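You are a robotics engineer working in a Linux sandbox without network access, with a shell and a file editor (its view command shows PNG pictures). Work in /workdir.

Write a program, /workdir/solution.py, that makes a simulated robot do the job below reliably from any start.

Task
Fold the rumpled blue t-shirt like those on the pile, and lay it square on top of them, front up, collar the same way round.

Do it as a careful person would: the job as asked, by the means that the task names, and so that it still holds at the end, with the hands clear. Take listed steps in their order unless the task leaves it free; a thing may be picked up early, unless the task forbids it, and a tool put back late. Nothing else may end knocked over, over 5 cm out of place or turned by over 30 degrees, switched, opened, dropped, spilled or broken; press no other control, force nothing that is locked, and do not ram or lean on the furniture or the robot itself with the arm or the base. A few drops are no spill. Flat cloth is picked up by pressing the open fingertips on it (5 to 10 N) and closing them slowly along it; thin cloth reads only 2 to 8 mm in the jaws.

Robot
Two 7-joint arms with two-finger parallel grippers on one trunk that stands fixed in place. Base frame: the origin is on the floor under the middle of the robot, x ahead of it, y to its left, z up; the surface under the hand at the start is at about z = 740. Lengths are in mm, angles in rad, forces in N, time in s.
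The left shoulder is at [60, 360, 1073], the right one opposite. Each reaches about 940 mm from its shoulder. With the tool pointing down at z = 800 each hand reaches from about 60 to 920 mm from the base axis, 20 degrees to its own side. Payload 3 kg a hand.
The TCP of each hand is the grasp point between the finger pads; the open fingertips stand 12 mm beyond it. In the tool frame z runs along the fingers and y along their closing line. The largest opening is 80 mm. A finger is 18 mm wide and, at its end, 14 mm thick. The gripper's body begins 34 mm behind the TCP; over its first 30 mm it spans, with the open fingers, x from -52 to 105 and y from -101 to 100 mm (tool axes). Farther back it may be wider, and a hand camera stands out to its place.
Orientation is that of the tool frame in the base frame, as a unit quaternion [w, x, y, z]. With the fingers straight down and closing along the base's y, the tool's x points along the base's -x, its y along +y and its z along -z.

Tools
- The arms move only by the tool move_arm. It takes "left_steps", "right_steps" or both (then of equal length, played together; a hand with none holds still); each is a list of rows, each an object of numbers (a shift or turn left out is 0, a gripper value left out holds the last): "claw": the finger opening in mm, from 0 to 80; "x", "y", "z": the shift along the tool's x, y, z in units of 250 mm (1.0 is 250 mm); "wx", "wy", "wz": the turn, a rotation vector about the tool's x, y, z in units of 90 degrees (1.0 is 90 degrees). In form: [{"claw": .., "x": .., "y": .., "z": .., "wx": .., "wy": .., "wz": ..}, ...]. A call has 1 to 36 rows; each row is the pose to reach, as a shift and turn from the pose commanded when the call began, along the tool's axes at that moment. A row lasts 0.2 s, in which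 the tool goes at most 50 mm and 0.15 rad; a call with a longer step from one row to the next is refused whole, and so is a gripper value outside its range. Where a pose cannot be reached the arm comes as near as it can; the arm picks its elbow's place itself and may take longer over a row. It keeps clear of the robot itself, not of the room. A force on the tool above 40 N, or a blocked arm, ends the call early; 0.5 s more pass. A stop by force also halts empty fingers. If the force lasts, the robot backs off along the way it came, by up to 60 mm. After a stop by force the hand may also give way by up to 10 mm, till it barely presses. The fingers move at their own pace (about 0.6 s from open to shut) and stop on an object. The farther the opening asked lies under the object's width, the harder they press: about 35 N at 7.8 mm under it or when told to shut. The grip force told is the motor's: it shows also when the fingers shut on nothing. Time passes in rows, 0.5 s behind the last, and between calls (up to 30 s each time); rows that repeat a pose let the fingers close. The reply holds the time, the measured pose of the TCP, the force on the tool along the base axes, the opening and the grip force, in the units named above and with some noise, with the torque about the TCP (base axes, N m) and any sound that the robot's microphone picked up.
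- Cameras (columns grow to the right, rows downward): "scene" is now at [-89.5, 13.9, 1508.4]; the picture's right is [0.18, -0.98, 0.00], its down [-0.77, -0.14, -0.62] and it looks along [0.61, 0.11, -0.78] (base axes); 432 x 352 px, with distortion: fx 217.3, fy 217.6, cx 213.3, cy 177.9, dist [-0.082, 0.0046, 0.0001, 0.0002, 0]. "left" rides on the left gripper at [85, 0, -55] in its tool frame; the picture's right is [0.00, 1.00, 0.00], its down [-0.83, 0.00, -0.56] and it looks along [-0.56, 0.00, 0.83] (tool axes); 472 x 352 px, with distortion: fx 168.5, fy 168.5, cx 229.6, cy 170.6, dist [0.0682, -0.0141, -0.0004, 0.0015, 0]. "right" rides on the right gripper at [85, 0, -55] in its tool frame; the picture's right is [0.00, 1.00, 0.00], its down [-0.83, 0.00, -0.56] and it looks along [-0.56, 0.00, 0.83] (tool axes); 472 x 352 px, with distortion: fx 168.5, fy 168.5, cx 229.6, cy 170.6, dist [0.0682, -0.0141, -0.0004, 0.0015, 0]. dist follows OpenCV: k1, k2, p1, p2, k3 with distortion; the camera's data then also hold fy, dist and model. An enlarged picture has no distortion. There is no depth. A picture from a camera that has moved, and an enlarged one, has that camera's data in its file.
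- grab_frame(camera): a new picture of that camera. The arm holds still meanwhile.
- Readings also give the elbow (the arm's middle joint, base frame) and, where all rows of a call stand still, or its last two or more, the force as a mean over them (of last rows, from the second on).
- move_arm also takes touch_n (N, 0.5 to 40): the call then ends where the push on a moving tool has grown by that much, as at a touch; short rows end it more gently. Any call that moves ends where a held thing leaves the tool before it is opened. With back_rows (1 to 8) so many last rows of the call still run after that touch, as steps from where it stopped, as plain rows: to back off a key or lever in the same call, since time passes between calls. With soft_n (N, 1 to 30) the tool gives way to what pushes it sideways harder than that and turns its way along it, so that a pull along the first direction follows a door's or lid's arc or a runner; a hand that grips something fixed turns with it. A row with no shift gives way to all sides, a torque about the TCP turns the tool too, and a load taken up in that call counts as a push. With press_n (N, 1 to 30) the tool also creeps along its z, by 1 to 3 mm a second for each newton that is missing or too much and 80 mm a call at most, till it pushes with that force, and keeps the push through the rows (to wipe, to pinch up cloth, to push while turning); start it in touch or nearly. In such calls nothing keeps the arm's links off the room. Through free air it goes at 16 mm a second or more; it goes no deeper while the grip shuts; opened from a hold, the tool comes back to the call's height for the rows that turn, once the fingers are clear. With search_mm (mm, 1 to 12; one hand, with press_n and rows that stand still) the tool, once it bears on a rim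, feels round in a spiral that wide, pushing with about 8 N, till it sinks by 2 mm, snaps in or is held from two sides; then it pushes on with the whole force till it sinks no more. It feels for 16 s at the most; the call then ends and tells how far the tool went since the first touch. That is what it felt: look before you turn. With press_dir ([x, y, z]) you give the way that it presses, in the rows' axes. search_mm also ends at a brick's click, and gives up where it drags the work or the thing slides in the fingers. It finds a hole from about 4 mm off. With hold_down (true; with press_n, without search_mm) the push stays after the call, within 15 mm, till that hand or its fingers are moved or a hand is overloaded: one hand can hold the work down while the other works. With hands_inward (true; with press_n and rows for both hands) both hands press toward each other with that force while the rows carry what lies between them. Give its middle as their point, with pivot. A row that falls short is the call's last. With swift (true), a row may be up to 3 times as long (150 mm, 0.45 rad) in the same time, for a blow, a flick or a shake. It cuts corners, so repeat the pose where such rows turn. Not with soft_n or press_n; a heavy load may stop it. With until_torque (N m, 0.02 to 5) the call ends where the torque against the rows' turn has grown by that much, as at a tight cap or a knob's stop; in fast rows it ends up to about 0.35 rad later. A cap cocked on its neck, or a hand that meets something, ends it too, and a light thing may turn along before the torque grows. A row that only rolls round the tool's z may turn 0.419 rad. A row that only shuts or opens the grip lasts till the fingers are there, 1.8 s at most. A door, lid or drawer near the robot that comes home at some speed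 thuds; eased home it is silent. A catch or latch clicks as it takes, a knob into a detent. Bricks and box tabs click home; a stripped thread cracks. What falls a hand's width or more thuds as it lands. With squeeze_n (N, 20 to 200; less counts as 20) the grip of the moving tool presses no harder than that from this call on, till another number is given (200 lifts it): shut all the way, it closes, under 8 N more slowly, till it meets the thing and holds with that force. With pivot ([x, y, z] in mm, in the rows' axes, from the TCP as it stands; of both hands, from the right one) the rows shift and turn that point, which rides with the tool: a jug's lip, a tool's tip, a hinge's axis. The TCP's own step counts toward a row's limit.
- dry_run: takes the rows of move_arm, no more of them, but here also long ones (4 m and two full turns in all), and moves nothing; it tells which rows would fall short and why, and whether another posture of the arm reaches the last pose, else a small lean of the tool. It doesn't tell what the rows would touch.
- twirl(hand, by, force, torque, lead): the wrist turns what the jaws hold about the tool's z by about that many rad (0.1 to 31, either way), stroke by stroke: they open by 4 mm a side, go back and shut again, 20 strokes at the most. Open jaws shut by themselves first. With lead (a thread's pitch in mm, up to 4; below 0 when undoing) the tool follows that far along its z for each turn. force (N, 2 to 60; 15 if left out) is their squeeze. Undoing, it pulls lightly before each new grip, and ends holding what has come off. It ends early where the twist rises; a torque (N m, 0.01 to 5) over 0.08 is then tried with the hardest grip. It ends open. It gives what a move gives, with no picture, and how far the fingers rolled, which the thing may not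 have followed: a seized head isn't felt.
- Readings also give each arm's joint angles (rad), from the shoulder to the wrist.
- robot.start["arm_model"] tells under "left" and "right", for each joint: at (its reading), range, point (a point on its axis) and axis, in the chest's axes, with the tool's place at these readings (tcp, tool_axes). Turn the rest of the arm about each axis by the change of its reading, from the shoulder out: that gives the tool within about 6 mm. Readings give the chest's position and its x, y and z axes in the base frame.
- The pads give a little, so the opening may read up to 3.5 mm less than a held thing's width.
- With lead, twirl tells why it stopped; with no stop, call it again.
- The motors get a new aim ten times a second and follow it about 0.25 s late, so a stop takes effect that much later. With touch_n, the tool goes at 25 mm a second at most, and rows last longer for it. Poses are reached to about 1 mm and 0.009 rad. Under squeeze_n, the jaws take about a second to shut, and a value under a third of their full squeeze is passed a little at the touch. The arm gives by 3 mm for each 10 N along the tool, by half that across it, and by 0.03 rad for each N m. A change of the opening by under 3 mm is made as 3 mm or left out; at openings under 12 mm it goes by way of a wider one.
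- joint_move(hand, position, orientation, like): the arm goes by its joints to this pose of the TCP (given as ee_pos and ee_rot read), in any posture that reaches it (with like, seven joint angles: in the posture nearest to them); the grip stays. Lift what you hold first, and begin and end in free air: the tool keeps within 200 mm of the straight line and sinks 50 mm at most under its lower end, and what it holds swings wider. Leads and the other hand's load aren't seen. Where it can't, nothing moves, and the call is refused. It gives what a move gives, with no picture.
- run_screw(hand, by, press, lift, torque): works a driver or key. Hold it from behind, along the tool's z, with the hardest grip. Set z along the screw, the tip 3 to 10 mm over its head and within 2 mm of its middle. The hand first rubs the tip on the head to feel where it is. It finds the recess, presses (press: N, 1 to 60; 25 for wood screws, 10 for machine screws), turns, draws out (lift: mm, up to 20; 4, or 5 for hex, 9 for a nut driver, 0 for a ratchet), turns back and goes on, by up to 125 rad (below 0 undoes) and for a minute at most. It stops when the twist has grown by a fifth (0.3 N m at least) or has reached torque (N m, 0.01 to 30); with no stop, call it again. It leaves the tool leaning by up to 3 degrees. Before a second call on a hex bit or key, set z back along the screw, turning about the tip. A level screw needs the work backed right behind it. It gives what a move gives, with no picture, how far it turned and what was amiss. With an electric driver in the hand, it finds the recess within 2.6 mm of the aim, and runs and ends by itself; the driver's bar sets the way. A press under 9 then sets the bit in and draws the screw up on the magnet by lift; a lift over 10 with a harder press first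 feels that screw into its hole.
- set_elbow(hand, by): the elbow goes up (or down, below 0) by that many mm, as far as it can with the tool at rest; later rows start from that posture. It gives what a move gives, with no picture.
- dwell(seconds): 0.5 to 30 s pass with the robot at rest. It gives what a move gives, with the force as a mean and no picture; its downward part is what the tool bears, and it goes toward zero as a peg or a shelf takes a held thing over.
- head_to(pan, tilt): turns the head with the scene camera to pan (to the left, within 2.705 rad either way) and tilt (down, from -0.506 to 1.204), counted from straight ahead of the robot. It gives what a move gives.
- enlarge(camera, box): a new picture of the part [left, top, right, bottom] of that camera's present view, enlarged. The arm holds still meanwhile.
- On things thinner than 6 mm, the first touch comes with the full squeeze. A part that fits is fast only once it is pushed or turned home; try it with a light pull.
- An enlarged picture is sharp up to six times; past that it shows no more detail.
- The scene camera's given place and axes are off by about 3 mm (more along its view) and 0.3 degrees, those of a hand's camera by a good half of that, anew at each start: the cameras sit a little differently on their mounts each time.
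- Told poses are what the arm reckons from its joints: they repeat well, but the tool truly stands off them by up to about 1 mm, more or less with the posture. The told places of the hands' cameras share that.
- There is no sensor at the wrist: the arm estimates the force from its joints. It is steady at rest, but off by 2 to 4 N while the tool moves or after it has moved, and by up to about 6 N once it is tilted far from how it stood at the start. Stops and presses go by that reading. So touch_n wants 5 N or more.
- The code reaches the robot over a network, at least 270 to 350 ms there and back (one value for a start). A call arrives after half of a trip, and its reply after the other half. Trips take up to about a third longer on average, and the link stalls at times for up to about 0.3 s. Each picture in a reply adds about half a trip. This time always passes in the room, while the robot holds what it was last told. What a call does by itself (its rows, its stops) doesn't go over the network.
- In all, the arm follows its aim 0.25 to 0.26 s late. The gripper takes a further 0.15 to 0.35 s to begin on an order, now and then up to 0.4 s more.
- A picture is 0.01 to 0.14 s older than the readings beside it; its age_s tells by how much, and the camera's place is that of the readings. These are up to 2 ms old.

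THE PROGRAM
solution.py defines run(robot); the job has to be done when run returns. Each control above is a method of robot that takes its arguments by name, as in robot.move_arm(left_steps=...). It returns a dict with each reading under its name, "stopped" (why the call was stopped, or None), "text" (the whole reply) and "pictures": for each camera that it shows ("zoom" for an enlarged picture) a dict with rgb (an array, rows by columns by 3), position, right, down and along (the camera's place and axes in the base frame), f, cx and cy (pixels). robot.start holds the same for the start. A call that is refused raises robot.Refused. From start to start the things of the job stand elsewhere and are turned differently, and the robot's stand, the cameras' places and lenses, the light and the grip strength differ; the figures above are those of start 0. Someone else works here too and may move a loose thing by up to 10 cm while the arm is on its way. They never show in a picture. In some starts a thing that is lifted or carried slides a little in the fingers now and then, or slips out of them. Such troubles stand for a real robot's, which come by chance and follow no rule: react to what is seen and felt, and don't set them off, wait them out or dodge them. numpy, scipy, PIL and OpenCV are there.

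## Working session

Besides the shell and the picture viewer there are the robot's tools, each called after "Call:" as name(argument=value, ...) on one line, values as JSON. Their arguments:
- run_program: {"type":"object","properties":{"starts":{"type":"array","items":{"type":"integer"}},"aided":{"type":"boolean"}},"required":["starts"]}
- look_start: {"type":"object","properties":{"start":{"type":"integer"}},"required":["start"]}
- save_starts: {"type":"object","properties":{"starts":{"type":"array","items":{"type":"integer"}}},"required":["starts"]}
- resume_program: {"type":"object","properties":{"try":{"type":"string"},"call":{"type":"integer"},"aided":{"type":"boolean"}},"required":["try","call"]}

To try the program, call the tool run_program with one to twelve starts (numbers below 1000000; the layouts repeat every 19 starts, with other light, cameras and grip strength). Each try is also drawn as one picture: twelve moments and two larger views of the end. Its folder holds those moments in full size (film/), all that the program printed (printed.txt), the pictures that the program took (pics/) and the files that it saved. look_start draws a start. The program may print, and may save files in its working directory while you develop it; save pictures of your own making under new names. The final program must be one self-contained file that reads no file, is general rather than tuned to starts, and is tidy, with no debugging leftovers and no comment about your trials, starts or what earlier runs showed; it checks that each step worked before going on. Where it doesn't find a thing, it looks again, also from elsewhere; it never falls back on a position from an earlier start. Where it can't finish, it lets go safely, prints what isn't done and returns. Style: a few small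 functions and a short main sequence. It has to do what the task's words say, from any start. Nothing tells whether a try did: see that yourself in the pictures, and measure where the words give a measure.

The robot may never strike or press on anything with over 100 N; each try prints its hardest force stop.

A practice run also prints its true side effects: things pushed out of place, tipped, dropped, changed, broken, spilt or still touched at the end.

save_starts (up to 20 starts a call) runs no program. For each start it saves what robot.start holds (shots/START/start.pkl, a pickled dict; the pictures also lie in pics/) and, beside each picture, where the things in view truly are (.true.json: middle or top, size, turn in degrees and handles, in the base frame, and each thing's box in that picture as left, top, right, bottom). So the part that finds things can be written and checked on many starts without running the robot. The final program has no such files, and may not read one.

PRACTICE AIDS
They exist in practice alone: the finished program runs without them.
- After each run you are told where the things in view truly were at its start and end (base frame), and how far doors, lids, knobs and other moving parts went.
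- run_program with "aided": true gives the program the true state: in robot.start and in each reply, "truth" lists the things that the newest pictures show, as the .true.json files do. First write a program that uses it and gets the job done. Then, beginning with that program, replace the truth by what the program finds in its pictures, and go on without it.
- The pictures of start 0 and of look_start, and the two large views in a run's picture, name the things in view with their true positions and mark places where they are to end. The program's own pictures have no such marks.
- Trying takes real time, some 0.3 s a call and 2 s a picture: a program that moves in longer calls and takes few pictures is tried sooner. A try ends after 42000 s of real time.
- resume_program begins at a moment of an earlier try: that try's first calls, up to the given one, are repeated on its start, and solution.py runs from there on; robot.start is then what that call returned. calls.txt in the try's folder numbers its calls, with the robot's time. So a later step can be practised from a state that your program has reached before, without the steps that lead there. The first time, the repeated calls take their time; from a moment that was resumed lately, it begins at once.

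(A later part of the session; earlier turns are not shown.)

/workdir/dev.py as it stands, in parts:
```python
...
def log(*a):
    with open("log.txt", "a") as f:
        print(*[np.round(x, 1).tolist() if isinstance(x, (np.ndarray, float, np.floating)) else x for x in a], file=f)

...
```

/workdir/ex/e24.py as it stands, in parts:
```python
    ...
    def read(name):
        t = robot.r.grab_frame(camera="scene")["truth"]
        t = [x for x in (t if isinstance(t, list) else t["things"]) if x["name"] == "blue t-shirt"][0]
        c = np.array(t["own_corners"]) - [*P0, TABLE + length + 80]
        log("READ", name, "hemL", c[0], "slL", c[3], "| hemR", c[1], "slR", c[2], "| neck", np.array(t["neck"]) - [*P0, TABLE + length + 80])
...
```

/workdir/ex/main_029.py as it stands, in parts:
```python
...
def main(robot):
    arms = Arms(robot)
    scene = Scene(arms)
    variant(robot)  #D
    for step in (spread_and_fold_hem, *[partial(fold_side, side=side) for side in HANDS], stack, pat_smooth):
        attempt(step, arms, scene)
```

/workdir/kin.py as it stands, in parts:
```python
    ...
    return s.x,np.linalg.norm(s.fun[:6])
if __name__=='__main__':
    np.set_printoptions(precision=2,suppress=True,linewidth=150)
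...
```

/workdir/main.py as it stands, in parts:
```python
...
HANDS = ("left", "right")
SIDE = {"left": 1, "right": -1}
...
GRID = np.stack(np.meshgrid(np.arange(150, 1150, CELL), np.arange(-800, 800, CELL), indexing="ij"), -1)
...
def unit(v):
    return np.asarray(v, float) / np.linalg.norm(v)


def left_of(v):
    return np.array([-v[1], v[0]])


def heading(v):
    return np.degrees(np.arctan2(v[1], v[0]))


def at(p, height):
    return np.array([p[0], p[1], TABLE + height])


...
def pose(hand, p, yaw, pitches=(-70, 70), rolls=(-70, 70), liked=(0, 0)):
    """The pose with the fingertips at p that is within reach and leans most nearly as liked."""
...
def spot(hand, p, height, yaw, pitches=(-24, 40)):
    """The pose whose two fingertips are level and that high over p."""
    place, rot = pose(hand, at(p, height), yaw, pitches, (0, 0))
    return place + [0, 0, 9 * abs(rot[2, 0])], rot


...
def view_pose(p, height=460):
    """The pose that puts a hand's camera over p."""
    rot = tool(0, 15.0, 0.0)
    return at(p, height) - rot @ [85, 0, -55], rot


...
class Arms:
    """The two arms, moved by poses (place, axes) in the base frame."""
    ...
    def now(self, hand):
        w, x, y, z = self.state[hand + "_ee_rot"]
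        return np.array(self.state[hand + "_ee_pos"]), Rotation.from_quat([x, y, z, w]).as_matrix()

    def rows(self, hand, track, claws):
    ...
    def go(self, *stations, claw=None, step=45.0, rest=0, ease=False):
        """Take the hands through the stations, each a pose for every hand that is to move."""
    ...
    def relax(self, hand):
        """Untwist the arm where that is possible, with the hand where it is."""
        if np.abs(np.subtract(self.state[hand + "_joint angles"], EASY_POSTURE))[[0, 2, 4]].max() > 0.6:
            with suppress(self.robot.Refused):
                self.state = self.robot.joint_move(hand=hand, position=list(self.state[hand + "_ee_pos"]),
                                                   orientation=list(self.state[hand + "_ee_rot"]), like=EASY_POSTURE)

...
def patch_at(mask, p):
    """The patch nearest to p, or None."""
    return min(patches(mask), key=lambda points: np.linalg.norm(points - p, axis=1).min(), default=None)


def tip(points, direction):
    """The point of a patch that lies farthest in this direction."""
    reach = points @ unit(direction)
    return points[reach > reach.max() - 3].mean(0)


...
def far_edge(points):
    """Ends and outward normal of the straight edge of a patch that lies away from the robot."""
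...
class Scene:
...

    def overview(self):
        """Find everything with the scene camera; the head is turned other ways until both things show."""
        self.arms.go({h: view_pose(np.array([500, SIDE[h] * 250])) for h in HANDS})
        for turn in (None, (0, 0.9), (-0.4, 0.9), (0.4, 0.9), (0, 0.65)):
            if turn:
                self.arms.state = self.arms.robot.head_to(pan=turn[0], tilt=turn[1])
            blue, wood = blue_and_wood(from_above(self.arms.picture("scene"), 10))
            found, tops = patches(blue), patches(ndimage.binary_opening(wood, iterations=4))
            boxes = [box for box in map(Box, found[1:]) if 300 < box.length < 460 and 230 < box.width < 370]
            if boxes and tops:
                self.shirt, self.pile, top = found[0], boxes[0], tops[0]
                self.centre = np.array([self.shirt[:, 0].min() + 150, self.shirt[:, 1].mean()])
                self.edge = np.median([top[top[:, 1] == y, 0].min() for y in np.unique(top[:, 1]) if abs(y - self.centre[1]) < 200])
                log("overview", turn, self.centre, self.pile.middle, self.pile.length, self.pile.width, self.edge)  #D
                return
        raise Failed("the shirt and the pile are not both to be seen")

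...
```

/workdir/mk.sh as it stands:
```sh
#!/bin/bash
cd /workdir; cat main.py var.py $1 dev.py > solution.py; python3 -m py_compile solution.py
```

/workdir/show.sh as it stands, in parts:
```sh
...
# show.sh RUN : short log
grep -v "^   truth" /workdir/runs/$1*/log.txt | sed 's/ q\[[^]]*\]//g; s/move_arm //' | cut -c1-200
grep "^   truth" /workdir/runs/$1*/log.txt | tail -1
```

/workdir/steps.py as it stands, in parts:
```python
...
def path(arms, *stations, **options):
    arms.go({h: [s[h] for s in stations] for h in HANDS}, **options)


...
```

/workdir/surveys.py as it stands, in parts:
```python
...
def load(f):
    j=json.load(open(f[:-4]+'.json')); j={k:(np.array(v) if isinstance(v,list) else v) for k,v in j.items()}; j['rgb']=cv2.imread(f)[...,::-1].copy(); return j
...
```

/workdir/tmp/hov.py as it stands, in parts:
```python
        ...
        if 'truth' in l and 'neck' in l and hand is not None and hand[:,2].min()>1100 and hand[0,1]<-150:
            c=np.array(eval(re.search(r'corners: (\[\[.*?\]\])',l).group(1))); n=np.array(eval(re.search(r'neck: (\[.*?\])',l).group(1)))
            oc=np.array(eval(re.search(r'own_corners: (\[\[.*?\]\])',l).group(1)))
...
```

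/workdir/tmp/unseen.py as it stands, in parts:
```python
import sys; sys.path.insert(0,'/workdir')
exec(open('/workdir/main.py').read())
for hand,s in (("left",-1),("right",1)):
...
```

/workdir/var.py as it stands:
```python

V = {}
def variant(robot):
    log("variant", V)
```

Call:
run_program(starts=[20,14,1,17,13,10,0,9,4,3,15,7], aided=true)

```text
start 20: the program ran to its end; ended at 105 s after 47 calls; force stops 0; side effects: none; picture: runs/044_start20/film.png
truly, at the start (base frame, mm): blue t-shirt middle [539.0, 136.0, 751.0], its own corners (two of the hem, then the upper outer ends) [[289.0, 362.0, 742.0], [300.0, -79.0, 741.0], [681.0, -120.0, 762.0], [679.0, 371.0, 741.0]], the middle of its top edge [697.0, 125.0, 742.0], 55% lying open; folded blue t-shirt middle [474.0, -334.0, 769.0], turned -89.0 degrees; folded blue t-shirt middle [491.0, -329.0, 749.0], turned -91.0 degrees
truly, at the end (base frame, mm): blue t-shirt middle [485.0, 132.0, 754.0], its own corners (two of the hem, then the upper outer ends) [[465.0, 178.0, 753.0], [401.0, 42.0, 758.0], [377.0, 99.0, 766.0], [373.0, 189.0, 749.0]], the middle of its top edge [293.0, 127.0, 742.0], 31% lying open; folded blue t-shirt middle [491.0, -329.0, 749.0], turned -91.0 degrees; folded blue t-shirt middle [474.0, -334.0, 769.0], turned -89.0 degrees
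Not done: fold its right side; lay it on the pile; make it smooth and square. Stopped because a hand fell 90 mm short of its place.

start 14: the program ran to its end; ended at 233 s after 104 calls; force stops 0; side effects: none; picture: runs/044_start14/film.png
truly, at the start (base frame, mm): blue t-shirt middle [550.0, 163.0, 751.0], its own corners (two of the hem, then the upper outer ends) [[289.0, 377.0, 742.0], [323.0, -63.0, 741.0], [705.0, -85.0, 763.0], [679.0, 405.0, 741.0]], the middle of its top edge [709.0, 160.0, 742.0], 55% lying open; folded blue t-shirt middle [474.0, -334.0, 769.0], turned -89.0 degrees; folded blue t-shirt middle [491.0, -329.0, 749.0], turned -91.0 degrees
truly, at the end (base frame, mm): blue t-shirt middle [451.0, -331.0, 791.0], its own corners (two of the hem, then the upper outer ends) [[493.0, -270.0, 786.0], [537.0, -392.0, 798.0], [518.0, -406.0, 780.0], [492.0, -300.0, 780.0]], the middle of its top edge [649.0, -316.0, 781.0], 29% lying open; folded blue t-shirt middle [474.0, -334.0, 769.0], turned -89.0 degrees; folded blue t-shirt middle [491.0, -329.0, 749.0], turned -91.0 degrees
The shirt lies folded on the pile.

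start 1: the program ran to its end; ended at 269 s after 118 calls; force stops 0; side effects: none; picture: runs/044_start1/film.png
truly, at the start (base frame, mm): blue t-shirt middle [539.0, 136.0, 751.0], its own corners (two of the hem, then the upper outer ends) [[289.0, 362.0, 742.0], [300.0, -79.0, 741.0], [681.0, -120.0, 762.0], [679.0, 371.0, 741.0]], the middle of its top edge [697.0, 125.0, 742.0], 55% lying open; folded blue t-shirt middle [474.0, -334.0, 769.0], turned -89.0 degrees; folded blue t-shirt middle [491.0, -329.0, 749.0], turned -91.0 degrees
truly, at the end (base frame, mm): blue t-shirt middle [452.0, -335.0, 792.0], its own corners (two of the hem, then the upper outer ends) [[498.0, -270.0, 795.0], [537.0, -414.0, 807.0], [520.0, -425.0, 780.0], [500.0, -295.0, 780.0]], the middle of its top edge [651.0, -335.0, 781.0], 29% lying open; folded blue t-shirt middle [474.0, -335.0, 769.0], turned -89.0 degrees; folded blue t-shirt middle [491.0, -329.0, 749.0], turned -91.0 degrees
The shirt lies folded on the pile.

start 17: the program ran to its end; ended at 249 s after 104 calls; force stops 0; side effects: none; picture: runs/044_start17/film.png
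truly, at the start (base frame, mm): blue t-shirt middle [561.0, -9.0, 751.0], its own corners (two of the hem, then the upper outer ends) [[301.0, 205.0, 742.0], [333.0, -235.0, 741.0], [716.0, -258.0, 762.0], [690.0, 232.0, 741.0]], the middle of its top edge [720.0, -13.0, 742.0], 55% lying open; folded blue t-shirt middle [474.0, -484.0, 769.0], turned -89.0 degrees; folded blue t-shirt middle [491.0, -479.0, 749.0], turned -91.0 degrees
truly, at the end (base frame, mm): blue t-shirt middle [448.0, -484.0, 792.0], its own corners (two of the hem, then the upper outer ends) [[497.0, -441.0, 781.0], [552.0, -554.0, 795.0], [462.0, -533.0, 780.0], [482.0, -374.0, 780.0]], the middle of its top edge [645.0, -487.0, 781.0], 28% lying open; folded blue t-shirt middle [474.0, -484.0, 769.0], turned -89.0 degrees; folded blue t-shirt middle [491.0, -479.0, 749.0], turned -91.0 degrees
The shirt lies folded on the pile.

start 13: the program ran to its end; ended at 239 s after 104 calls; force stops 0; side effects: none; picture: runs/044_start13/film.png
truly, at the start (base frame, mm): blue t-shirt middle [622.0, -20.0, 751.0], its own corners (two of the hem, then the upper outer ends) [[361.0, 193.0, 742.0], [395.0, -247.0, 741.0], [778.0, -268.0, 763.0], [750.0, 222.0, 741.0]], the middle of its top edge [781.0, -23.0, 742.0], 56% lying open; folded blue t-shirt middle [524.0, -484.0, 769.0], turned -89.0 degrees; folded blue t-shirt middle [541.0, -479.0, 749.0], turned -91.0 degrees
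truly, at the end (base frame, mm): blue t-shirt middle [493.0, -471.0, 792.0], its own corners (two of the hem, then the upper outer ends) [[562.0, -421.0, 781.0], [558.0, -512.0, 787.0], [521.0, -473.0, 785.0], [527.0, -439.0, 781.0]], the middle of its top edge [689.0, -466.0, 781.0], 28% lying open; folded blue t-shirt middle [524.0, -484.0, 769.0], turned -89.0 degrees; folded blue t-shirt middle [541.0, -479.0, 749.0], turned -91.0 degrees
The shirt lies folded on the pile.

start 10: the program ran to its end; ended at 238 s after 104 calls; force stops 0; side effects: none; picture: runs/044_start10/film.png
truly, at the start (base frame, mm): blue t-shirt middle [682.0, 78.0, 751.0], its own corners (two of the hem, then the upper outer ends) [[424.0, 295.0, 742.0], [452.0, -146.0, 741.0], [834.0, -173.0, 762.0], [814.0, 317.0, 741.0]], the middle of its top edge [841.0, 72.0, 742.0], 56% lying open; folded blue t-shirt middle [574.0, -384.0, 769.0], turned -89.0 degrees; folded blue t-shirt middle [591.0, -379.0, 749.0], turned -91.0 degrees
truly, at the end (base frame, mm): blue t-shirt middle [556.0, -387.0, 792.0], its own corners (two of the hem, then the upper outer ends) [[620.0, -320.0, 781.0], [641.0, -454.0, 785.0], [597.0, -410.0, 780.0], [583.0, -332.0, 781.0]], the middle of its top edge [755.0, -385.0, 781.0], 29% lying open; folded blue t-shirt middle [574.0, -384.0, 769.0], turned -89.0 degrees; folded blue t-shirt middle [591.0, -379.0, 749.0], turned -91.0 degrees
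The shirt lies folded on the pile.

start 0: the program ran to its end; ended at 274 s after 120 calls; force stops 0; side effects: none; picture: runs/044_start0/film.png
truly, at the start (base frame, mm): blue t-shirt middle [578.0, 74.0, 751.0], its own corners (two of the hem, then the upper outer ends) [[332.0, 305.0, 742.0], [336.0, -136.0, 741.0], [716.0, -185.0, 762.0], [723.0, 306.0, 741.0]], the middle of its top edge [736.0, 60.0, 742.0], 56% lying open; folded blue t-shirt middle [524.0, -384.0, 769.0], turned -89.0 degrees; folded blue t-shirt middle [541.0, -379.0, 749.0], turned -91.0 degrees
truly, at the end (base frame, mm): blue t-shirt middle [511.0, -401.0, 788.0], its own corners (two of the hem, then the upper outer ends) [[509.0, -282.0, 781.0], [583.0, -466.0, 804.0], [612.0, -480.0, 780.0], [607.0, -225.0, 742.0]], the middle of its top edge [698.0, -483.0, 780.0], 32% lying open; folded blue t-shirt middle [523.0, -384.0, 769.0], turned -89.0 degrees; folded blue t-shirt middle [541.0, -379.0, 749.0], turned -91.0 degrees
Not done: make it smooth and square. Stopped because the shirt stands 46 mm over the pile's edge.

start 9: the program ran to its end; ended at 92 s after 47 calls; force stops 0; side effects: none; picture: runs/044_start9/film.png
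truly, at the start (base frame, mm): blue t-shirt middle [554.0, 72.0, 751.0], its own corners (two of the hem, then the upper outer ends) [[312.0, 306.0, 742.0], [309.0, -135.0, 741.0], [688.0, -189.0, 762.0], [702.0, 302.0, 741.0]], the middle of its top edge [712.0, 55.0, 742.0], 56% lying open; folded blue t-shirt middle [474.0, -384.0, 769.0], turned -89.0 degrees; folded blue t-shirt middle [491.0, -379.0, 749.0], turned -91.0 degrees
truly, at the end (base frame, mm): blue t-shirt middle [488.0, 113.0, 755.0], its own corners (two of the hem, then the upper outer ends) [[426.0, 163.0, 760.0], [428.0, 25.0, 753.0], [383.0, 103.0, 770.0], [376.0, 128.0, 755.0]], the middle of its top edge [293.0, 115.0, 742.0], 28% lying open
Not done: fold its right side; lay it on the pile; make it smooth and square. Stopped because a hand fell 97 mm short of its place.

start 4: the program ran to its end; ended at 261 s after 118 calls; force stops 0; side effects: none; picture: runs/044_start4/film.png
truly, at the start (base frame, mm): blue t-shirt middle [568.0, 43.0, 751.0], its own corners (two of the hem, then the upper outer ends) [[292.0, 237.0, 742.0], [358.0, -200.0, 741.0], [741.0, -194.0, 763.0], [679.0, 293.0, 741.0]], the middle of its top edge [727.0, 51.0, 742.0], 56% lying open; folded blue t-shirt middle [474.0, -434.0, 769.0], turned -89.0 degrees; folded blue t-shirt middle [491.0, -429.0, 749.0], turned -91.0 degrees
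truly, at the end (base frame, mm): blue t-shirt middle [439.0, -437.0, 791.0], its own corners (two of the hem, then the upper outer ends) [[502.0, -378.0, 783.0], [527.0, -498.0, 801.0], [495.0, -525.0, 780.0], [495.0, -396.0, 781.0]], the middle of its top edge [631.0, -433.0, 781.0], 29% lying open; folded blue t-shirt middle [474.0, -434.0, 769.0], turned -89.0 degrees; folded blue t-shirt middle [491.0, -429.0, 749.0], turned -91.0 degrees
The shirt lies folded on the pile.

start 3: the program ran to its end; ended at 244 s after 104 calls; force stops 0; side effects: none; picture: runs/044_start3/film.png
truly, at the start (base frame, mm): blue t-shirt middle [563.0, 4.0, 751.0], its own corners (two of the hem, then the upper outer ends) [[337.0, 253.0, 742.0], [305.0, -187.0, 741.0], [681.0, -265.0, 763.0], [726.0, 224.0, 741.0]], the middle of its top edge [720.0, -23.0, 742.0], 56% lying open; folded blue t-shirt middle [474.0, -484.0, 769.0], turned -89.0 degrees; folded blue t-shirt middle [491.0, -479.0, 749.0], turned -91.0 degrees
truly, at the end (base frame, mm): blue t-shirt middle [454.0, -488.0, 792.0], its own corners (two of the hem, then the upper outer ends) [[509.0, -473.0, 781.0], [544.0, -555.0, 798.0], [490.0, -512.0, 780.0], [471.0, -398.0, 780.0]], the middle of its top edge [655.0, -491.0, 781.0], 28% lying open; folded blue t-shirt middle [474.0, -484.0, 769.0], turned -89.0 degrees; folded blue t-shirt middle [491.0, -479.0, 749.0], turned -91.0 degrees
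The shirt lies folded on the pile.

start 15: the program ran to its end; ended at 241 s after 106 calls; force stops 0; side effects: none; picture: runs/044_start15/film.png
truly, at the start (base frame, mm): blue t-shirt middle [610.0, 40.0, 751.0], its own corners (two of the hem, then the upper outer ends) [[360.0, 267.0, 742.0], [371.0, -174.0, 741.0], [752.0, -216.0, 763.0], [751.0, 274.0, 741.0]], the middle of its top edge [768.0, 29.0, 742.0], 56% lying open; folded blue t-shirt middle [524.0, -434.0, 769.0], turned -89.0 degrees; folded blue t-shirt middle [541.0, -429.0, 749.0], turned -91.0 degrees
truly, at the end (base frame, mm): blue t-shirt middle [504.0, -433.0, 792.0], its own corners (two of the hem, then the upper outer ends) [[589.0, -365.0, 781.0], [586.0, -480.0, 797.0], [547.0, -500.0, 780.0], [562.0, -389.0, 780.0]], the middle of its top edge [696.0, -422.0, 781.0], 29% lying open; folded blue t-shirt middle [524.0, -434.0, 769.0], turned -89.0 degrees; folded blue t-shirt middle [541.0, -429.0, 749.0], turned -91.0 degrees
The shirt lies folded on the pile.

start 7: the program ran to its end; ended at 244 s after 104 calls; force stops 0; side effects: none; picture: runs/044_start7/film.png
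truly, at the start (base frame, mm): blue t-shirt middle [564.0, 41.0, 751.0], its own corners (two of the hem, then the upper outer ends) [[298.0, 248.0, 742.0], [342.0, -191.0, 741.0], [725.0, -204.0, 762.0], [686.0, 286.0, 741.0]], the middle of its top edge [723.0, 42.0, 742.0], 55% lying open; folded blue t-shirt middle [474.0, -434.0, 769.0], turned -89.0 degrees; folded blue t-shirt middle [491.0, -429.0, 749.0], turned -91.0 degrees
truly, at the end (base frame, mm): blue t-shirt middle [454.0, -438.0, 792.0], its own corners (two of the hem, then the upper outer ends) [[525.0, -410.0, 786.0], [533.0, -494.0, 785.0], [507.0, -500.0, 780.0], [479.0, -388.0, 780.0]], the middle of its top edge [656.0, -434.0, 781.0], 28% lying open; folded blue t-shirt middle [474.0, -434.0, 769.0], turned -89.0 degrees; folded blue t-shirt middle [491.0, -429.0, 749.0], turned -91.0 degrees
The shirt lies folded on the pile.
```

```bash
cd /workdir; python3 sum.py 044 | grep -v "^     necks" | cut -c1-330; for s in 20 9; do echo == $s; grep -B7 -A8 "^Traceback" runs/044_start$s/log.txt | sed 's/own_corners.*lies_open/lo/' | grep -v "truth\|grab" | cut -c1-300; done
```

```text
0:  P 383 293 275 edges [[206,214,212,207,205],[-78,-78,-76,-73,-69]] !!MISSED the left hand does not hold the cloth P 373 297 289 edges [[204,210,208,206,216],[-79,-81,-81,-81,-76]] o6.5/8.2 skew -69.4 far [174.0,1.6] done [5.1, 14.5] 366.4 347.6 done [3.5, 15.9] 364.3 344.0 !!<run_path>.Failed: the shirt stands 46 mm over the 
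1:  P 384 288 270 edges [[140,142,140,138,130],[-138,-142,-146,-146,-144]] !!MISSED the right hand does not hold the cloth P 378 290 274 edges [[141,140,137,134,127],[-139,-144,-151,-152,-151]] o7.6/7.3 skew 12.2 far [174.0,2.0] done [3.1, 10.7] 374.2 304.5 done [3.6, 5.0] 370.7 295.0 
3:  P 380 288 277 edges [[142,142,145,145,141],[-136,-140,-143,-143,-139]] o7.5/6.4 skew -0.2 far [174.0,0.5] done [3.4, -5.8] 376.7 285.5 done [5.4, -6.9] 376.4 287.2 
4:  P 381 285 265 edges [[138,142,139,136,134],[-142,-143,-145,-142,-137]] !!MISSED the left hand does not hold the cloth P 373 286 268 edges [[141,144,142,143,140],[-141,-141,-140,-139,-133]] o6.7/7.7 skew -3.2 far [174.0,3.2] done [-9.5, 3.1] 374.5 297.7 done [-10.6, 4.1] 374.0 300.0 
7:  P 386 292 268 edges [[142,141,139,137,135],[-150,-144,-143,-141,-139]] o7.8/6.8 skew 2.4 far [174.0,2.1] done [9.3, -3.2] 377.2 283.3 done [10.3, -4.1] 375.0 285.5 
9:  !!stopped"] or "a hand fell %.0f mm short of its place" % miss) !!<run_path>.Failed: a hand fell 97 mm short of its place
10:  P 384 290 272 edges [[145,143,143,141,137],[-139,-145,-147,-143,-141]] o7.4/7.2 skew 0.6 far [174.0,2.1] done [8.5, -2.7] 373.7 319.2 done [8.5, -2.1] 378.0 308.0 
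13:  P 392 290 276 edges [[138,135,133,128,124],[-144,-151,-156,-160,-159]] o7.0/6.0 skew 16.3 far [163.2,16.5] done [-4.2, 12.7] 381.9 302.1 done [-1.2, 8.3] 370.0 300.0 
14:  P 380 298 273 edges [[146,143,142,139,134],[-152,-149,-148,-147,-144]] o7.6/7.3 skew 4.5 far [174.0,3.5] done [3.2, 11.7] 369.6 306.8 done [2.4, 7.5] 369.7 300.8 
15:  P 380 285 267 edges [[138,139,137,134,133],[-144,-145,-145,-142,-137]] o6.9/7.2 skew 3.1 far [174.0,2.1] done [3.9, 13.7] 370.8 312.2 done [5.6, 6.2] 370.8 301.0 
17:  P 378 296 278 edges [[138,141,145,144,143],[-142,-145,-149,-146,-139]] o6.3/8.6 skew -1.8 far [174.0,2.2] done [-0.5, 1.3] 372.2 294.1 done [-0.6, 0.5] 372.1 295.4 
20:  !!stopped"] or "a hand fell %.0f mm short of its place" % miss) !!<run_path>.Failed: a hand fell 90 mm short of its place
== 20
#39 move_arm t=88.7/1818 l[399,-147,866] F0.5 o42.4 q[1.5,0.6,-0.3,2.0,2.2,-0.1,-1.9] r[642,-95,862] F2.2 o41.7 q[0.5,0.5,-0.0,1.9,0.0,0.7,0.4]
wrong right 0 0
wrong left 0 0
#42 move_arm t=91.8/1832 l[401,-148,764] F1.3 o42.4 q[0.7,1.0,0.6,1.6,2.0,-0.6,-2.1] r[641,-96,762] F3.9 o41.7 q[0.4,0.7,-0.0,1.8,0.0,0.6,0.4]
#43 move_arm t=95.8/1935 l[403,-150,758] F8.6 o3.4 q[0.7,1.0,0.6,1.6,2.0,-0.6,-2.1] r[641,-95,757] F6.4 o3.4 q[0.4,0.8,-0.0,1.8,0.0,0.6,0.4]
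#44 move_arm t=97.3/1975 l[403,-150,759] F5.1 o3.4 q[0.7,1.0,0.6,1.6,2.0,-0.6,-2.1] r[641,-96,759] F1.7 o3.4 q[0.4,0.8,-0.0,1.8,0.0,0.6,0.4]
#45 move_arm t=101.5/2076 l[392,81,855] F-0.7 o3.4 q[1.7,0.7,-0.8,2.1,2.9,-0.6,-1.2] r[636,47,822] F1.2 o3.4 q[0.6,0.8,-0.0,1.5,-0.0,0.8,0.6]
Traceback (most recent call last):
  File "solution.py", line 583, in run
    attempt(to_do[0][1], arms, scene)
    ~~~~~~~^^^^^^^^^^^^^^^^^^^^^^^^^^
  File "solution.py", line 550, in attempt
    return step(arms, scene, extra)
  File "solution.py", line 455, in fold_side
    arms.go(*map(swung, np.linspace(0, np.pi, 9)[1:]))
    ~~~~~~~^^^^^^^^^^^^^^^^^^^^^^^^^^^^^^^^^^^^^^^^^^^
== 9
#39 move_arm t=76.5/1638 l[394,-170,866] F-1.0 o41.6 q[1.4,0.6,-0.3,1.9,2.1,-0.1,-1.8] r[639,-120,861] F1.5 o42.3 q[0.4,0.5,0.0,1.9,-0.0,0.7,0.4]
wrong right 0 0
wrong left 0 0
#42 move_arm t=79.4/1654 l[395,-173,764] F-0.5 o41.6 q[0.7,1.0,0.5,1.5,2.1,-0.6,-2.2] r[639,-119,762] F1.3 o42.3 q[0.4,0.7,0.0,1.9,-0.0,0.5,0.4]
#43 move_arm t=83.3/1765 l[399,-175,757] F9.4 o3.5 q[0.7,1.0,0.5,1.4,2.1,-0.6,-2.2] r[640,-118,756] F8.5 o2.4 q[0.4,0.7,0.0,1.9,-0.0,0.5,0.4]
#44 move_arm t=84.9/1813 l[398,-176,765] F-1.3 o3.5 q[0.8,1.0,0.5,1.4,2.2,-0.6,-2.3] r[640,-120,763] F-1.1 o2.4 q[0.4,0.7,0.0,1.9,-0.0,0.5,0.4]
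#45 move_arm t=89.0/1925 l[390,84,860] F-0.2 o3.5 q[1.7,0.7,-0.8,2.1,2.9,-0.6,-1.3] r[636,47,830] F1.0 o2.4 q[0.6,0.8,0.0,1.5,-0.0,0.8,0.6]
Traceback (most recent call last):
  File "solution.py", line 583, in run
    attempt(to_do[0][1], arms, scene)
    ~~~~~~~^^^^^^^^^^^^^^^^^^^^^^^^^^
  File "solution.py", line 550, in attempt
    return step(arms, scene, extra)
  File "solution.py", line 455, in fold_side
    arms.go(*map(swung, np.linspace(0, np.pi, 9)[1:]))
    ~~~~~~~^^^^^^^^^^^^^^^^^^^^^^^^^^^^^^^^^^^^^^^^^^^
```

```bash
cd /workdir; python3 relief.py 044 3 0.75 | cut -c1-60
```

```text
0 far-15 near+0 L+4 R+11 | h 20 sd 8.3 max 38 steep 9% | L 1
1 far-2 near-4 L+6 R+0 | h 24 sd 7.6 max 36 steep 16% | L 12
3 far-17 near+1 L-6 R+5 | h 21 sd 6.7 max 34 steep 7% | L 11
4 far-16 near+9 L+5 R+0 | h 25 sd 8.2 max 38 steep 7% | L 13
7 far-1 near-8 L-6 R+2 | h 20 sd 7.1 max 35 steep 9% | L 133
10 far+9 near-6 L+5 R+8 | h 23 sd 7.8 max 36 steep 7% | L 12
13 far-9 near+9 L+11 R-3 | h 27 sd 8.3 max 42 steep 18% | L 
14 far-9 near+2 L+14 R-1 | h 21 sd 7.0 max 35 steep 10% | L 
15 far-8 near-2 L+13 R-3 | h 23 sd 7.4 max 35 steep 8% | L 1
17 far-2 near-3 L-1 R+6 | h 24 sd 7.6 max 38 steep 10% | L 1
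```

View /workdir/tmp/relief.png

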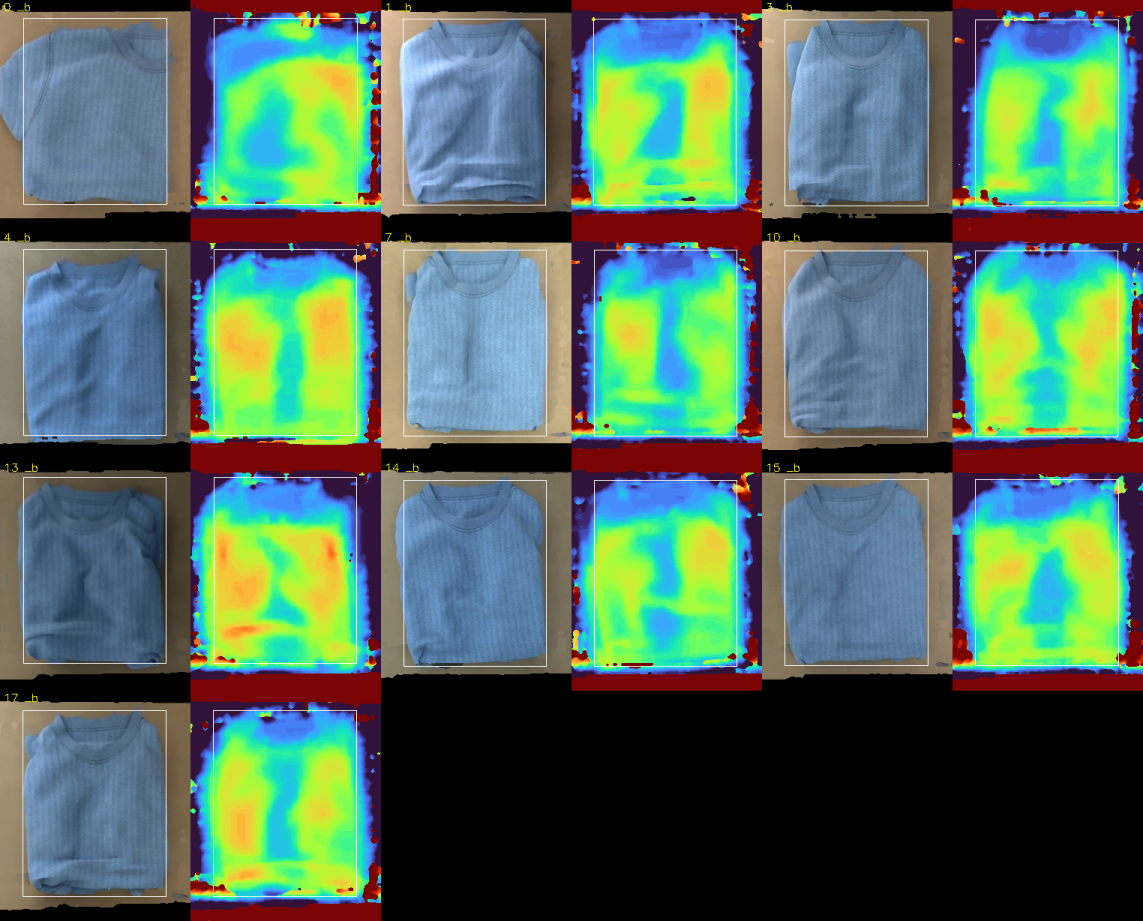

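```bash
cd /workdir; grep "length\|cuff\|^edge" runs/044_start0/log.txt | cut -c1-160; python3 - <<'E'
import cv2,glob,numpy as np
fs=sorted(glob.glob('/workdir/runs/044_start0/v0*_side.png'))+sorted(glob.glob('/workdir/runs/044_start0/v0*_package.png'))[:1]
ims=[cv2.imread(f)[200:470,150:560] for f in fs]
cv2.imwrite('/workdir/tmp/sheet.png',np.hstack(ims))
E
for s in 0 1 4; do grep -B3 "MISSED the" runs/044_start$s/log.txt | sed 's/ q\[[^]]*\]//g' | cut -c1-200; done; for s in 20 9 14 1 17 13 10 0 4 3 15 7; do echo -n "$s: "; awk '/^right length/{f=1} f&&/^#.*move/{n++; if(n<=6) {match($0,/q\[[^]]*\]/); printf "%s ", substr($0,RSTART+1,RLENGTH-1)}}' runs/044_start$s/log.txt | awk '{print $1,$2,$3,$6}'; done
```

```text
edge 300.0 neck 22.0 lane 88.0
left length 381.3 v 0.7 neck [319.2, 128.7] ends [183.1, -301.1] out [230.0, 364.5]
cuff 14.0
right length 380.7 v 1.1 neck [319.2, 130.1] ends [149.0, -303.1] out [155.0, 367.0]
cuff 30.0
length 320.0 skew -69.4 far [174.0, 1.6]
#58 move_arm t=113.1/2132 l[685,246,762] F0.7 o62.2 r[692,41,762] F3.0 o61.5
#59 move_arm t=122.1/2385 l[661,245,759] F7.2 o5.8 r[668,42,758] F8.4 o8.5
#60 move_arm t=124.3/2447 l[659,245,767] F1.9 o3.4 r[666,42,766] F-0.2 o7.8
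MISSED the left hand does not hold the cloth
#58 move_arm t=119.7/2168 l[652,260,762] F0.4 o61.6 r[654,59,763] F0.5 o62.4
#59 move_arm t=128.8/2434 l[630,258,759] F9.0 o7.6 r[630,60,760] F7.4 o6.4
#60 move_arm t=130.9/2493 l[627,258,767] F-0.5 o7.3 r[628,60,768] F2.7 o3.9
MISSED the right hand does not hold the cloth
#58 move_arm t=115.8/2117 l[641,175,762] F1.0 o61.8 r[638,-23,762] F0.3 o62.5
#59 move_arm t=120.3/2243 l[617,173,760] F9.2 o6.7 r[612,-18,758] F8.8 o7.9
#60 move_arm t=122.6/2323 l[614,173,767] F-0.6 o5.2 r[610,-19,766] F-0.4 o7.2
MISSED the left hand does not hold the cloth
20: [0.5,-0.4,-0.0,3.0,0.4,0.3,-0.8] [1.5,0.6,-0.3,2.0,2.2,-0.1,-1.9] [0.7,1.0,0.6,1.6,2.0,-0.6,-2.1] [1.7,0.7,-0.8,2.1,2.9,-0.6,-1.2]
9: [0.5,-0.5,-0.0,3.0,0.4,0.3,-0.7] [1.4,0.6,-0.3,1.9,2.1,-0.1,-1.8] [0.7,1.0,0.5,1.5,2.1,-0.6,-2.2] [1.7,0.7,-0.8,2.1,2.9,-0.6,-1.3]
14: [0.4,-0.4,-0.0,2.9,0.5,0.3,-0.9] [1.3,0.6,-0.2,1.9,2.2,-0.1,-1.9] [1.5,0.8,-0.4,2.0,1.1,0.2,-0.7] [2.0,1.0,-1.1,2.5,1.3,0.6,0.8]
1: [0.4,-0.5,-0.1,3.0,0.4,0.4,-0.9] [1.5,0.5,-0.4,2.1,2.2,0.0,-1.9] [1.4,0.7,-0.3,2.1,1.1,0.1,-0.8] [2.0,0.9,-1.0,2.6,1.3,0.4,0.7]
17: [0.7,-0.3,-0.1,2.9,0.3,0.3,-0.6] [1.3,0.6,-0.2,2.1,0.5,-0.2,-0.2] [1.3,0.8,-0.2,1.9,0.5,0.2,-0.2] [2.1,1.0,-1.1,2.4,1.1,0.6,1.0]
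13: [0.4,-0.2,0.2,2.8,0.5,0.3,-0.8] [1.1,0.6,-0.0,2.1,0.6,-0.2,-0.4] [1.2,0.8,-0.2,1.8,0.5,0.2,-0.3] [2.0,1.1,-1.1,2.3,1.1,0.6,0.9]
10: [0.2,-0.1,0.2,2.7,0.5,0.3,-0.9] [0.9,0.6,0.0,2.0,0.5,-0.2,-0.4] [1.1,0.9,-0.2,1.8,0.4,0.2,-0.3] [1.8,1.1,-1.1,2.3,1.1,0.6,0.9]
0: [0.5,-0.3,-0.0,2.8,0.4,0.3,-0.8] [1.1,0.6,-0.0,2.0,0.9,-0.2,-0.7] [1.4,0.9,-0.4,1.8,0.8,0.2,-0.4] [2.0,1.1,-1.1,2.5,1.3,0.6,0.7]
4: [0.6,-0.4,0.0,2.9,0.4,0.3,-0.6] [1.3,0.6,-0.1,2.1,0.8,-0.2,-0.5] [1.4,0.8,-0.3,1.9,0.8,0.2,-0.4] [2.2,1.0,-1.1,2.5,1.2,0.6,1.0]
3: [0.7,-0.4,-0.2,3.0,0.2,0.3,-0.5] [1.2,0.6,0.0,2.1,1.0,-0.2,-0.7] [1.5,0.8,-0.4,1.9,1.0,0.2,-0.5] [2.2,1.0,-1.1,2.5,1.2,0.6,1.0]
15: [1.0,-0.2,-0.5,2.8,0.1,0.2,-0.4] [1.2,0.6,-0.1,1.9,1.3,-0.1,-1.0] [1.5,0.9,-0.4,1.8,1.0,0.3,-0.6] [2.0,1.2,-1.1,2.3,1.2,0.7,1.0]
7: [0.5,-0.2,0.1,2.8,0.5,0.3,-0.7] [1.2,0.7,-0.1,2.0,0.4,-0.1,-0.2] [1.2,0.9,-0.2,1.8,0.4,0.2,-0.2] [2.0,1.0,-1.0,2.4,1.1,0.6,1.0]
```

View /workdir/tmp/sheet.png

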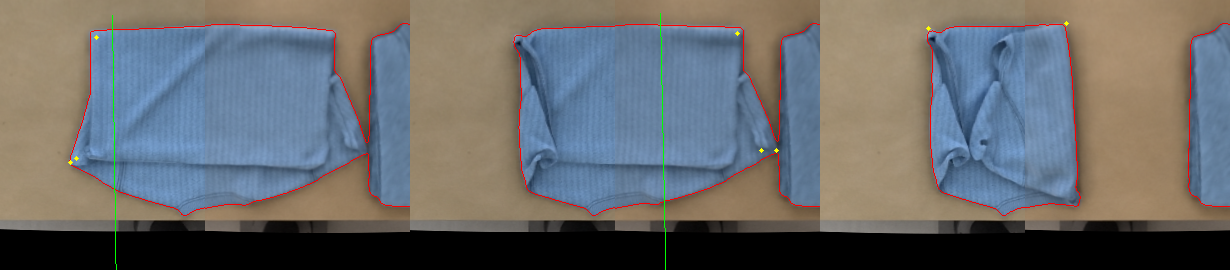

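```bash
cd /workdir; grep -n "def collar" -A8 ex/main_029.py | cut -c1-200; cat > tmp/col.py <<'E'
import sys,glob,re,pickle,os
exec(open('/workdir/main.py').read())
data=[]
for r in sorted(glob.glob('/workdir/runs/0[2-4]*_start*')):
    if not os.path.exists(r+'/log.txt'): continue
    L=open(r+'/log.txt').read().split('\n')
    for f in sorted(glob.glob(r+'/v*_side.png')+glob.glob(r+'/v*_package.png')):
        n=int(os.path.basename(f)[1:4]); neck=None; seen=False; stage=None
        for l in L:
            if l.startswith('#') and int(l[1:].split()[0])>n: break
            m=re.search(r'neck: (\[.*?\])',l)
            if m: neck=np.array(eval(m.group(1)))
            if l.startswith(('left length','right length','package')): stage=l.split()[0]
        if neck is None: continue
        im=cv2.imread(f)[::-1,::-1]
        if im.shape[:2]!=GRID.shape[:2]: continue
        red=(im[...,2]==255)&(im[...,1]==0)&(im[...,0]==0)
        mark=((im[...,2]==255)&(im[...,1]==255)&(im[...,0]==0))|((im[...,1]==255)&(im[...,2]==0)&(im[...,0]==0))
        near=ndimage.binary_dilation(red,iterations=3)
        m=ndimage.binary_fill_holes(red|(mark&near)); m=ndimage.binary_opening(m,iterations=1)
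        py=float(re.search(r'overview \S+ \[.*?\] \[.*?, (.*?)\]','\n'.join(L)).group(1)) if 'overview' in '\n'.join(L) else None
        if py is not None: m&=GRID[...,1]>py+160
        p=patch_at(m,neck[:2]+[150,0])
        if p is None: continue
        data.append((r.split('/')[-1],stage,p,neck))
pickle.dump(data,open('/workdir/tmp/col.pkl','wb')); print(len(data))
E
python3 tmp/col.py; cat > tmp/col2.py <<'E'
import pickle
exec(open('/workdir/main.py').read())
data=pickle.load(open('/workdir/tmp/col.pkl','rb'))
def band(a,b):
    def f(p,v,ends):
        d=p@v-(p@v).min(); return (p[(d>=a)&(d<b)]@left_of(v)).mean()
    return f
def ext(a):
    def f(p,v,ends):
        d=p@v-(p@v).min(); q=p[d<a]@left_of(v); return (q.min()+q.max())/2
    return f
def tips(k): return lambda p,v,ends: np.mean([tip(p,-v+k*s*left_of(v)) for s in (1,-1)],0)@left_of(v)
def halves(k):
    def f(p,v,ends):
        u=left_of(v); c=ext(45)(p,v,ends)
        return np.mean([tip(p[(s*(p@u-c)>25)&(s*(p@u-c)<100)],-v+k*s*u) for s in (1,-1)],0)@u
    return f
E={'tips.12':tips(.12),'tips.25':tips(.25),'band0-30':band(0,30),'band0-45':band(0,45),'band20-50':band(20,50),'ext30':ext(30),'ext45':ext(45),'ext60':ext(60),'halves':halves(.12),'ends':lambda p,v,e:(e['left']+e['right'])@left_of(v)/2}
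if __name__=='__main__':
  for stage in ('left','right','package'):
    D=[d for d in data if d[1]==stage]; print(stage,len(D))
    G=[far_edge(d[2]) for d in D]
    for k,f in E.items():
        e=np.array([f(d[2],v,en)-d[3][:2]@left_of(v) for d,(en,v) in zip(D,G)])
        w=np.argsort(-abs(e))[:4]
        print('  %-10s med %.1f mad %.1f sd %.1f'%(k,np.median(e),np.median(abs(e-np.median(e))),e.std()),[(D[i][0].replace('start',''),int(e[i])) for i in w])
E
python3 tmp/col2.py
```

```text
234:def collar(points, v):
235-    """The middle between the two tips of the collar, at the end of the patch opposite to v."""
236-    hull = cv2.convexHull(points.astype(np.float32))[:, 0].astype(float)
237-    near = hull[hull @ v < (hull @ v).min() + 45]
238-    middle = np.median(points @ left_of(v))
239-    tips = [tip(near[s * (near @ left_of(v) - middle) > 0], -v + 0.1 * s * left_of(v)) for s in (1, -1)]
240-    return (tips[0] + tips[1]) / 2
241-
242-
331
left 114
  tips.12    med -0.4 mad 1.3 sd 34.8 [('035_20', -257), ('036_20', -257), ('044_0', 70), ('029_77', 15)]
  tips.25    med -0.7 mad 1.5 sd 37.3 [('035_20', -279), ('036_20', -279), ('041_1', -32), ('030_43', -25)]
  band0-30   med -5.7 mad 7.1 sd 19.7 [('035_20', -128), ('036_20', -126), ('044_0', 39), ('028_15', -35)]
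  band0-45   med -2.9 mad 5.6 sd 26.2 [('035_20', -191), ('036_20', -190), ('044_0', 31), ('028_15', -20)]
  band20-50  med -1.3 mad 5.7 sd 29.2 [('035_20', -214), ('036_20', -214), ('044_0', 26), ('028_18', 24)]
  ext30      med -3.7 mad 5.2 sd 28.9 [('036_20', -213), ('035_20', -212), ('044_0', 30), ('028_15', -20)]
  ext45      med 1.3 mad 7.7 sd 32.4 [('035_20', -232), ('036_20', -232), ('028_18', 34), ('044_0', 25)]
  ext60      med 2.0 mad 11.3 sd 33.5 [('035_20', -218), ('036_20', -218), ('028_18', 44), ('021_6', 35)]
  halves     med -0.2 mad 1.3 sd 26.3 [('035_20', -197), ('036_20', -197), ('028_18', 14), ('031_70', 13)]
  ends       med 1.4 mad 11.4 sd 37.5 [('036_20', -190), ('035_20', -190), ('028_18', 56), ('021_0', 55)]
right 111
  tips.12    med 0.0 mad 1.3 sd 8.9 [('044_0', 71), ('041_1', 30), ('041_1', 26), ('041_1', 25)]
  tips.25    med -0.4 mad 1.4 sd 9.0 [('041_1', -38), ('041_1', -37), ('041_1', -37), ('027_81', -29)]
  band0-30   med -2.7 mad 7.7 sd 12.5 [('044_0', 37), ('044_3', 29), ('028_15', -28), ('044_7', 27)]
  band0-45   med -4.5 mad 5.3 sd 9.1 [('044_0', 28), ('021_4', -23), ('029_58', -22), ('021_11', -20)]
  band20-50  med -5.9 mad 5.3 sd 8.3 [('029_58', -30), ('044_0', 23), ('029_24', -23), ('021_4', -22)]
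  ext30      med -2.0 mad 5.2 sd 9.0 [('044_0', 26), ('029_58', -24), ('028_15', -22), ('044_3', 20)]
  ext45      med -11.6 mad 6.1 sd 10.8 [('021_4', -46), ('029_58', -37), ('031_24', -32), ('029_24', -30)]
  ext60      med -24.2 mad 9.8 sd 14.7 [('029_58', -52), ('029_24', -47), ('031_24', -44), ('030_43', -43)]
  halves     med -0.2 mad 1.2 sd 3.9 [('029_58', -14), ('028_11', -14), ('041_70', 12), ('021_4', -12)]
  ends       med -45.3 mad 11.0 sd 23.9 [('041_10', -65), ('029_58', -63), ('044_9', -61), ('030_43', -60)]
package 106
  tips.12    med -0.3 mad 1.3 sd 3.5 [('031_24', -12), ('041_70', 12), ('029_77', 12), ('022_2', 9)]
  tips.25    med -0.4 mad 1.3 sd 5.5 [('027_81', -26), ('029_58', -24), ('029_77', 18), ('030_43', -17)]
  band0-30   med -4.6 mad 7.5 sd 11.3 [('028_15', -29), ('044_7', 28), ('044_0', 27), ('044_3', 26)]
  band0-45   med -2.3 mad 5.3 sd 8.5 [('044_0', 35), ('044_0', 30), ('028_15', -17), ('044_7', 17)]
  band20-50  med -0.7 mad 4.0 sd 7.6 [('044_0', 39), ('044_0', 36), ('044_3', 13), ('031_70', 13)]
  ext30      med -0.8 mad 5.2 sd 8.4 [('044_0', 27), ('044_0', 26), ('028_15', -18), ('044_7', 17)]
  ext45      med 0.0 mad 4.3 sd 8.7 [('044_0', 49), ('044_0', 45), ('041_70', 14), ('031_70', 14)]
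  ext60      med -0.0 mad 4.1 sd 10.5 [('044_0', 60), ('044_0', 59), ('021_5', -20), ('021_4', -19)]
  halves     med -0.3 mad 1.3 sd 3.8 [('044_0', 16), ('031_24', -12), ('041_70', 12), ('044_0', 10)]
  ends       med 1.7 mad 4.2 sd 11.3 [('044_0', 72), ('044_0', 70), ('029_58', -18), ('027_24', 16)]
```

```bash
cd /workdir; cat > tmp/col3.py <<'E'
exec(open('/workdir/tmp/col2.py').read().split("if __name__")[0])
data=[d for d in data if d[0][:3] not in ('035','036','032')]
def mk(depth,lo,hi,k):
    def f(points,v,ends):
        end = points[points @ v < (points @ v).min() + depth]
        across = (end - end.mean(0)) @ left_of(v)
        return np.mean([tip(end[(s * across > lo)&(s*across<hi)], -v + k * s * left_of(v)) for s in (1, -1)], axis=0)@left_of(v)
    return f
G=[far_edge(d[2]) for d in data]
for a in [(45,20,999,.12),(45,25,100,.12),(45,25,90,.12),(45,20,95,.2),(45,30,95,.15),(40,25,95,.15),(50,25,95,.15),(45,25,95,.25)]:
    f=mk(*a); e=np.array([f(d[2],v,en)-d[3][:2]@left_of(v) for d,(en,v) in zip(data,G)]); w=np.argsort(-abs(e))[:6]
    print(a,'sd %.1f'%e.std(),[(data[i][0].replace('start',''),data[i][1][0],int(e[i])) for i in w])
E
python3 tmp/col3.py
cat > ex/e35.py <<'E'

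def run(robot):
    global TABLE, ducked
    TABLE = 770.0
    arms = Arms(robot)
    v = np.array([1.0, 0.0])
    for gain in (0.2, 0.1):
      def ducked(hand, p, height, yaw):
        lean = np.clip(gain * (height - 25), 0, 22)
        return spot(hand, p, height, yaw, (-24 - lean, -20 - lean))
      for side, neck, reach in (("right", (290, 145), 300), ("right", (290, 100), 290), ("right", (330, 65), 330), ("right", (380, 100), 330), ("right", (280, 50), 270), ("left", (290, 150), 300), ("left", (280, 70), 280)):
        neck = np.array(neck, float); s, other = SIDE[side], HANDS[side == "left"]; out = s * left_of(v); line = neck + 141 * out
        arms.go({h: view_pose(neck + [160, SIDE[h] * 200], 430) for h in HANDS})
        for h in HANDS: arms.relax(h)
        sleeve = neck + 100 * v + reach * out; cuff = sleeve - 14 * unit(out - 0.7 * v)
        grips = {side: (neck + 362 * v + 235 * out, 0, spot), other: (cuff, s * 50, ducked)}
        def swung(angle, up=0):
            station = {}
            for h, (p, yaw, kind) in grips.items():
                radius, part = (p - line) @ out, angle / np.pi
                place = p - out * (radius - (radius - (35 if h == side else 16) * part) * np.cos(angle)) - 3 * part * v
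                P, R = kind(h, place, 3 + min(0.8 * radius, 120) * np.sin(angle) + 18 * part, heading(v) + yaw * np.cos(angle))
                station[h] = P + [up * (h == other), 0, 0], R
            return station
        qs = []
        def note(): q = arms.state[other + "_joint angles"]; qs.append("%.1f/%.2f" % (q[4], q[5]))
        try:
            arms.go({side: spot(side, grips[side][0], 150, 0), other: spot(other, np.array([sleeve[0], line[1] - s * 200]), 200, s * 50, (-24, -20))}); note()
            arms.go({side: spot(side, grips[side][0], 110, 0), other: spot(other, cuff, 110, s * 50, (-24, -20))}); note()
            arms.go(swung(0)); note()
            for up in (20, 40, 60):
                sts = [swung(a, up * np.sin(a)) for a in np.linspace(0, np.pi, 25)[1:]]
                t = robot.r.dry_run(**{h + "_steps": arms.rows(h, [st[h] for st in sts], [None] * 36) for h in HANDS})["text"]
                qs.append("ok" if t.startswith("every") else "[" + t[t.find("(row"):][:45] + "]")
            for a in np.linspace(0, np.pi, 9)[1:]:
                arms.go(swung(a)); note()
        except Failed as e: qs.append("FAILED %s" % e)
        log("CASE", gain, side, neck, reach, *qs)
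        try: arms.go({h: pose(h, at((arms.now(h)[0][0], neck[1] + SIDE[h] * 200), 200), 0) for h in HANDS})
        except Failed as e: log("CASE exit failed")
E
./mk.sh ex/e35.py
```

```text
(45, 20, 999, 0.12) sd 3.8 [('029_77', 'l', 15), ('031_70', 'l', 15), ('028_11', 'l', -15), ('028_11', 'r', -14), ('031_24', 'p', -12), ('041_70', 'r', 12)]
(45, 25, 100, 0.12) sd 3.7 [('028_11', 'l', -15), ('028_11', 'r', -14), ('031_70', 'l', 13), ('031_24', 'p', -12), ('041_70', 'r', 12), ('041_70', 'p', 12)]
(45, 25, 90, 0.12) sd 3.7 [('028_11', 'r', -14), ('028_11', 'l', -13), ('041_70', 'r', 12), ('041_70', 'p', 12), ('044_20', 'l', 12), ('031_70', 'l', 11)]
(45, 20, 95, 0.2) sd 4.0 [('029_58', 'p', -15), ('029_58', 'r', -15), ('031_24', 'r', -13), ('028_11', 'p', -13), ('044_20', 'l', 13), ('031_24', 'l', -13)]
(45, 30, 95, 0.15) sd 3.8 [('028_11', 'l', -13), ('031_24', 'r', -13), ('031_70', 'l', 13), ('028_11', 'r', -13), ('031_24', 'l', -13), ('031_24', 'p', -12)]
(40, 25, 95, 0.15) sd 3.8 [('028_11', 'l', -14), ('044_20', 'l', 13), ('031_70', 'l', 13), ('031_24', 'r', -13), ('028_11', 'r', -13), ('031_24', 'l', -13)]
(50, 25, 95, 0.15) sd 3.8 [('031_24', 'r', -13), ('031_70', 'l', 13), ('028_11', 'l', -13), ('028_11', 'r', -13), ('031_24', 'p', -12), ('041_70', 'r', 12)]
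(45, 25, 95, 0.25) sd 4.3 [('029_58', 'r', -17), ('029_58', 'p', -16), ('029_58', 'l', -15), ('044_20', 'l', 14), ('031_24', 'r', -13), ('028_11', 'p', -13)]
```

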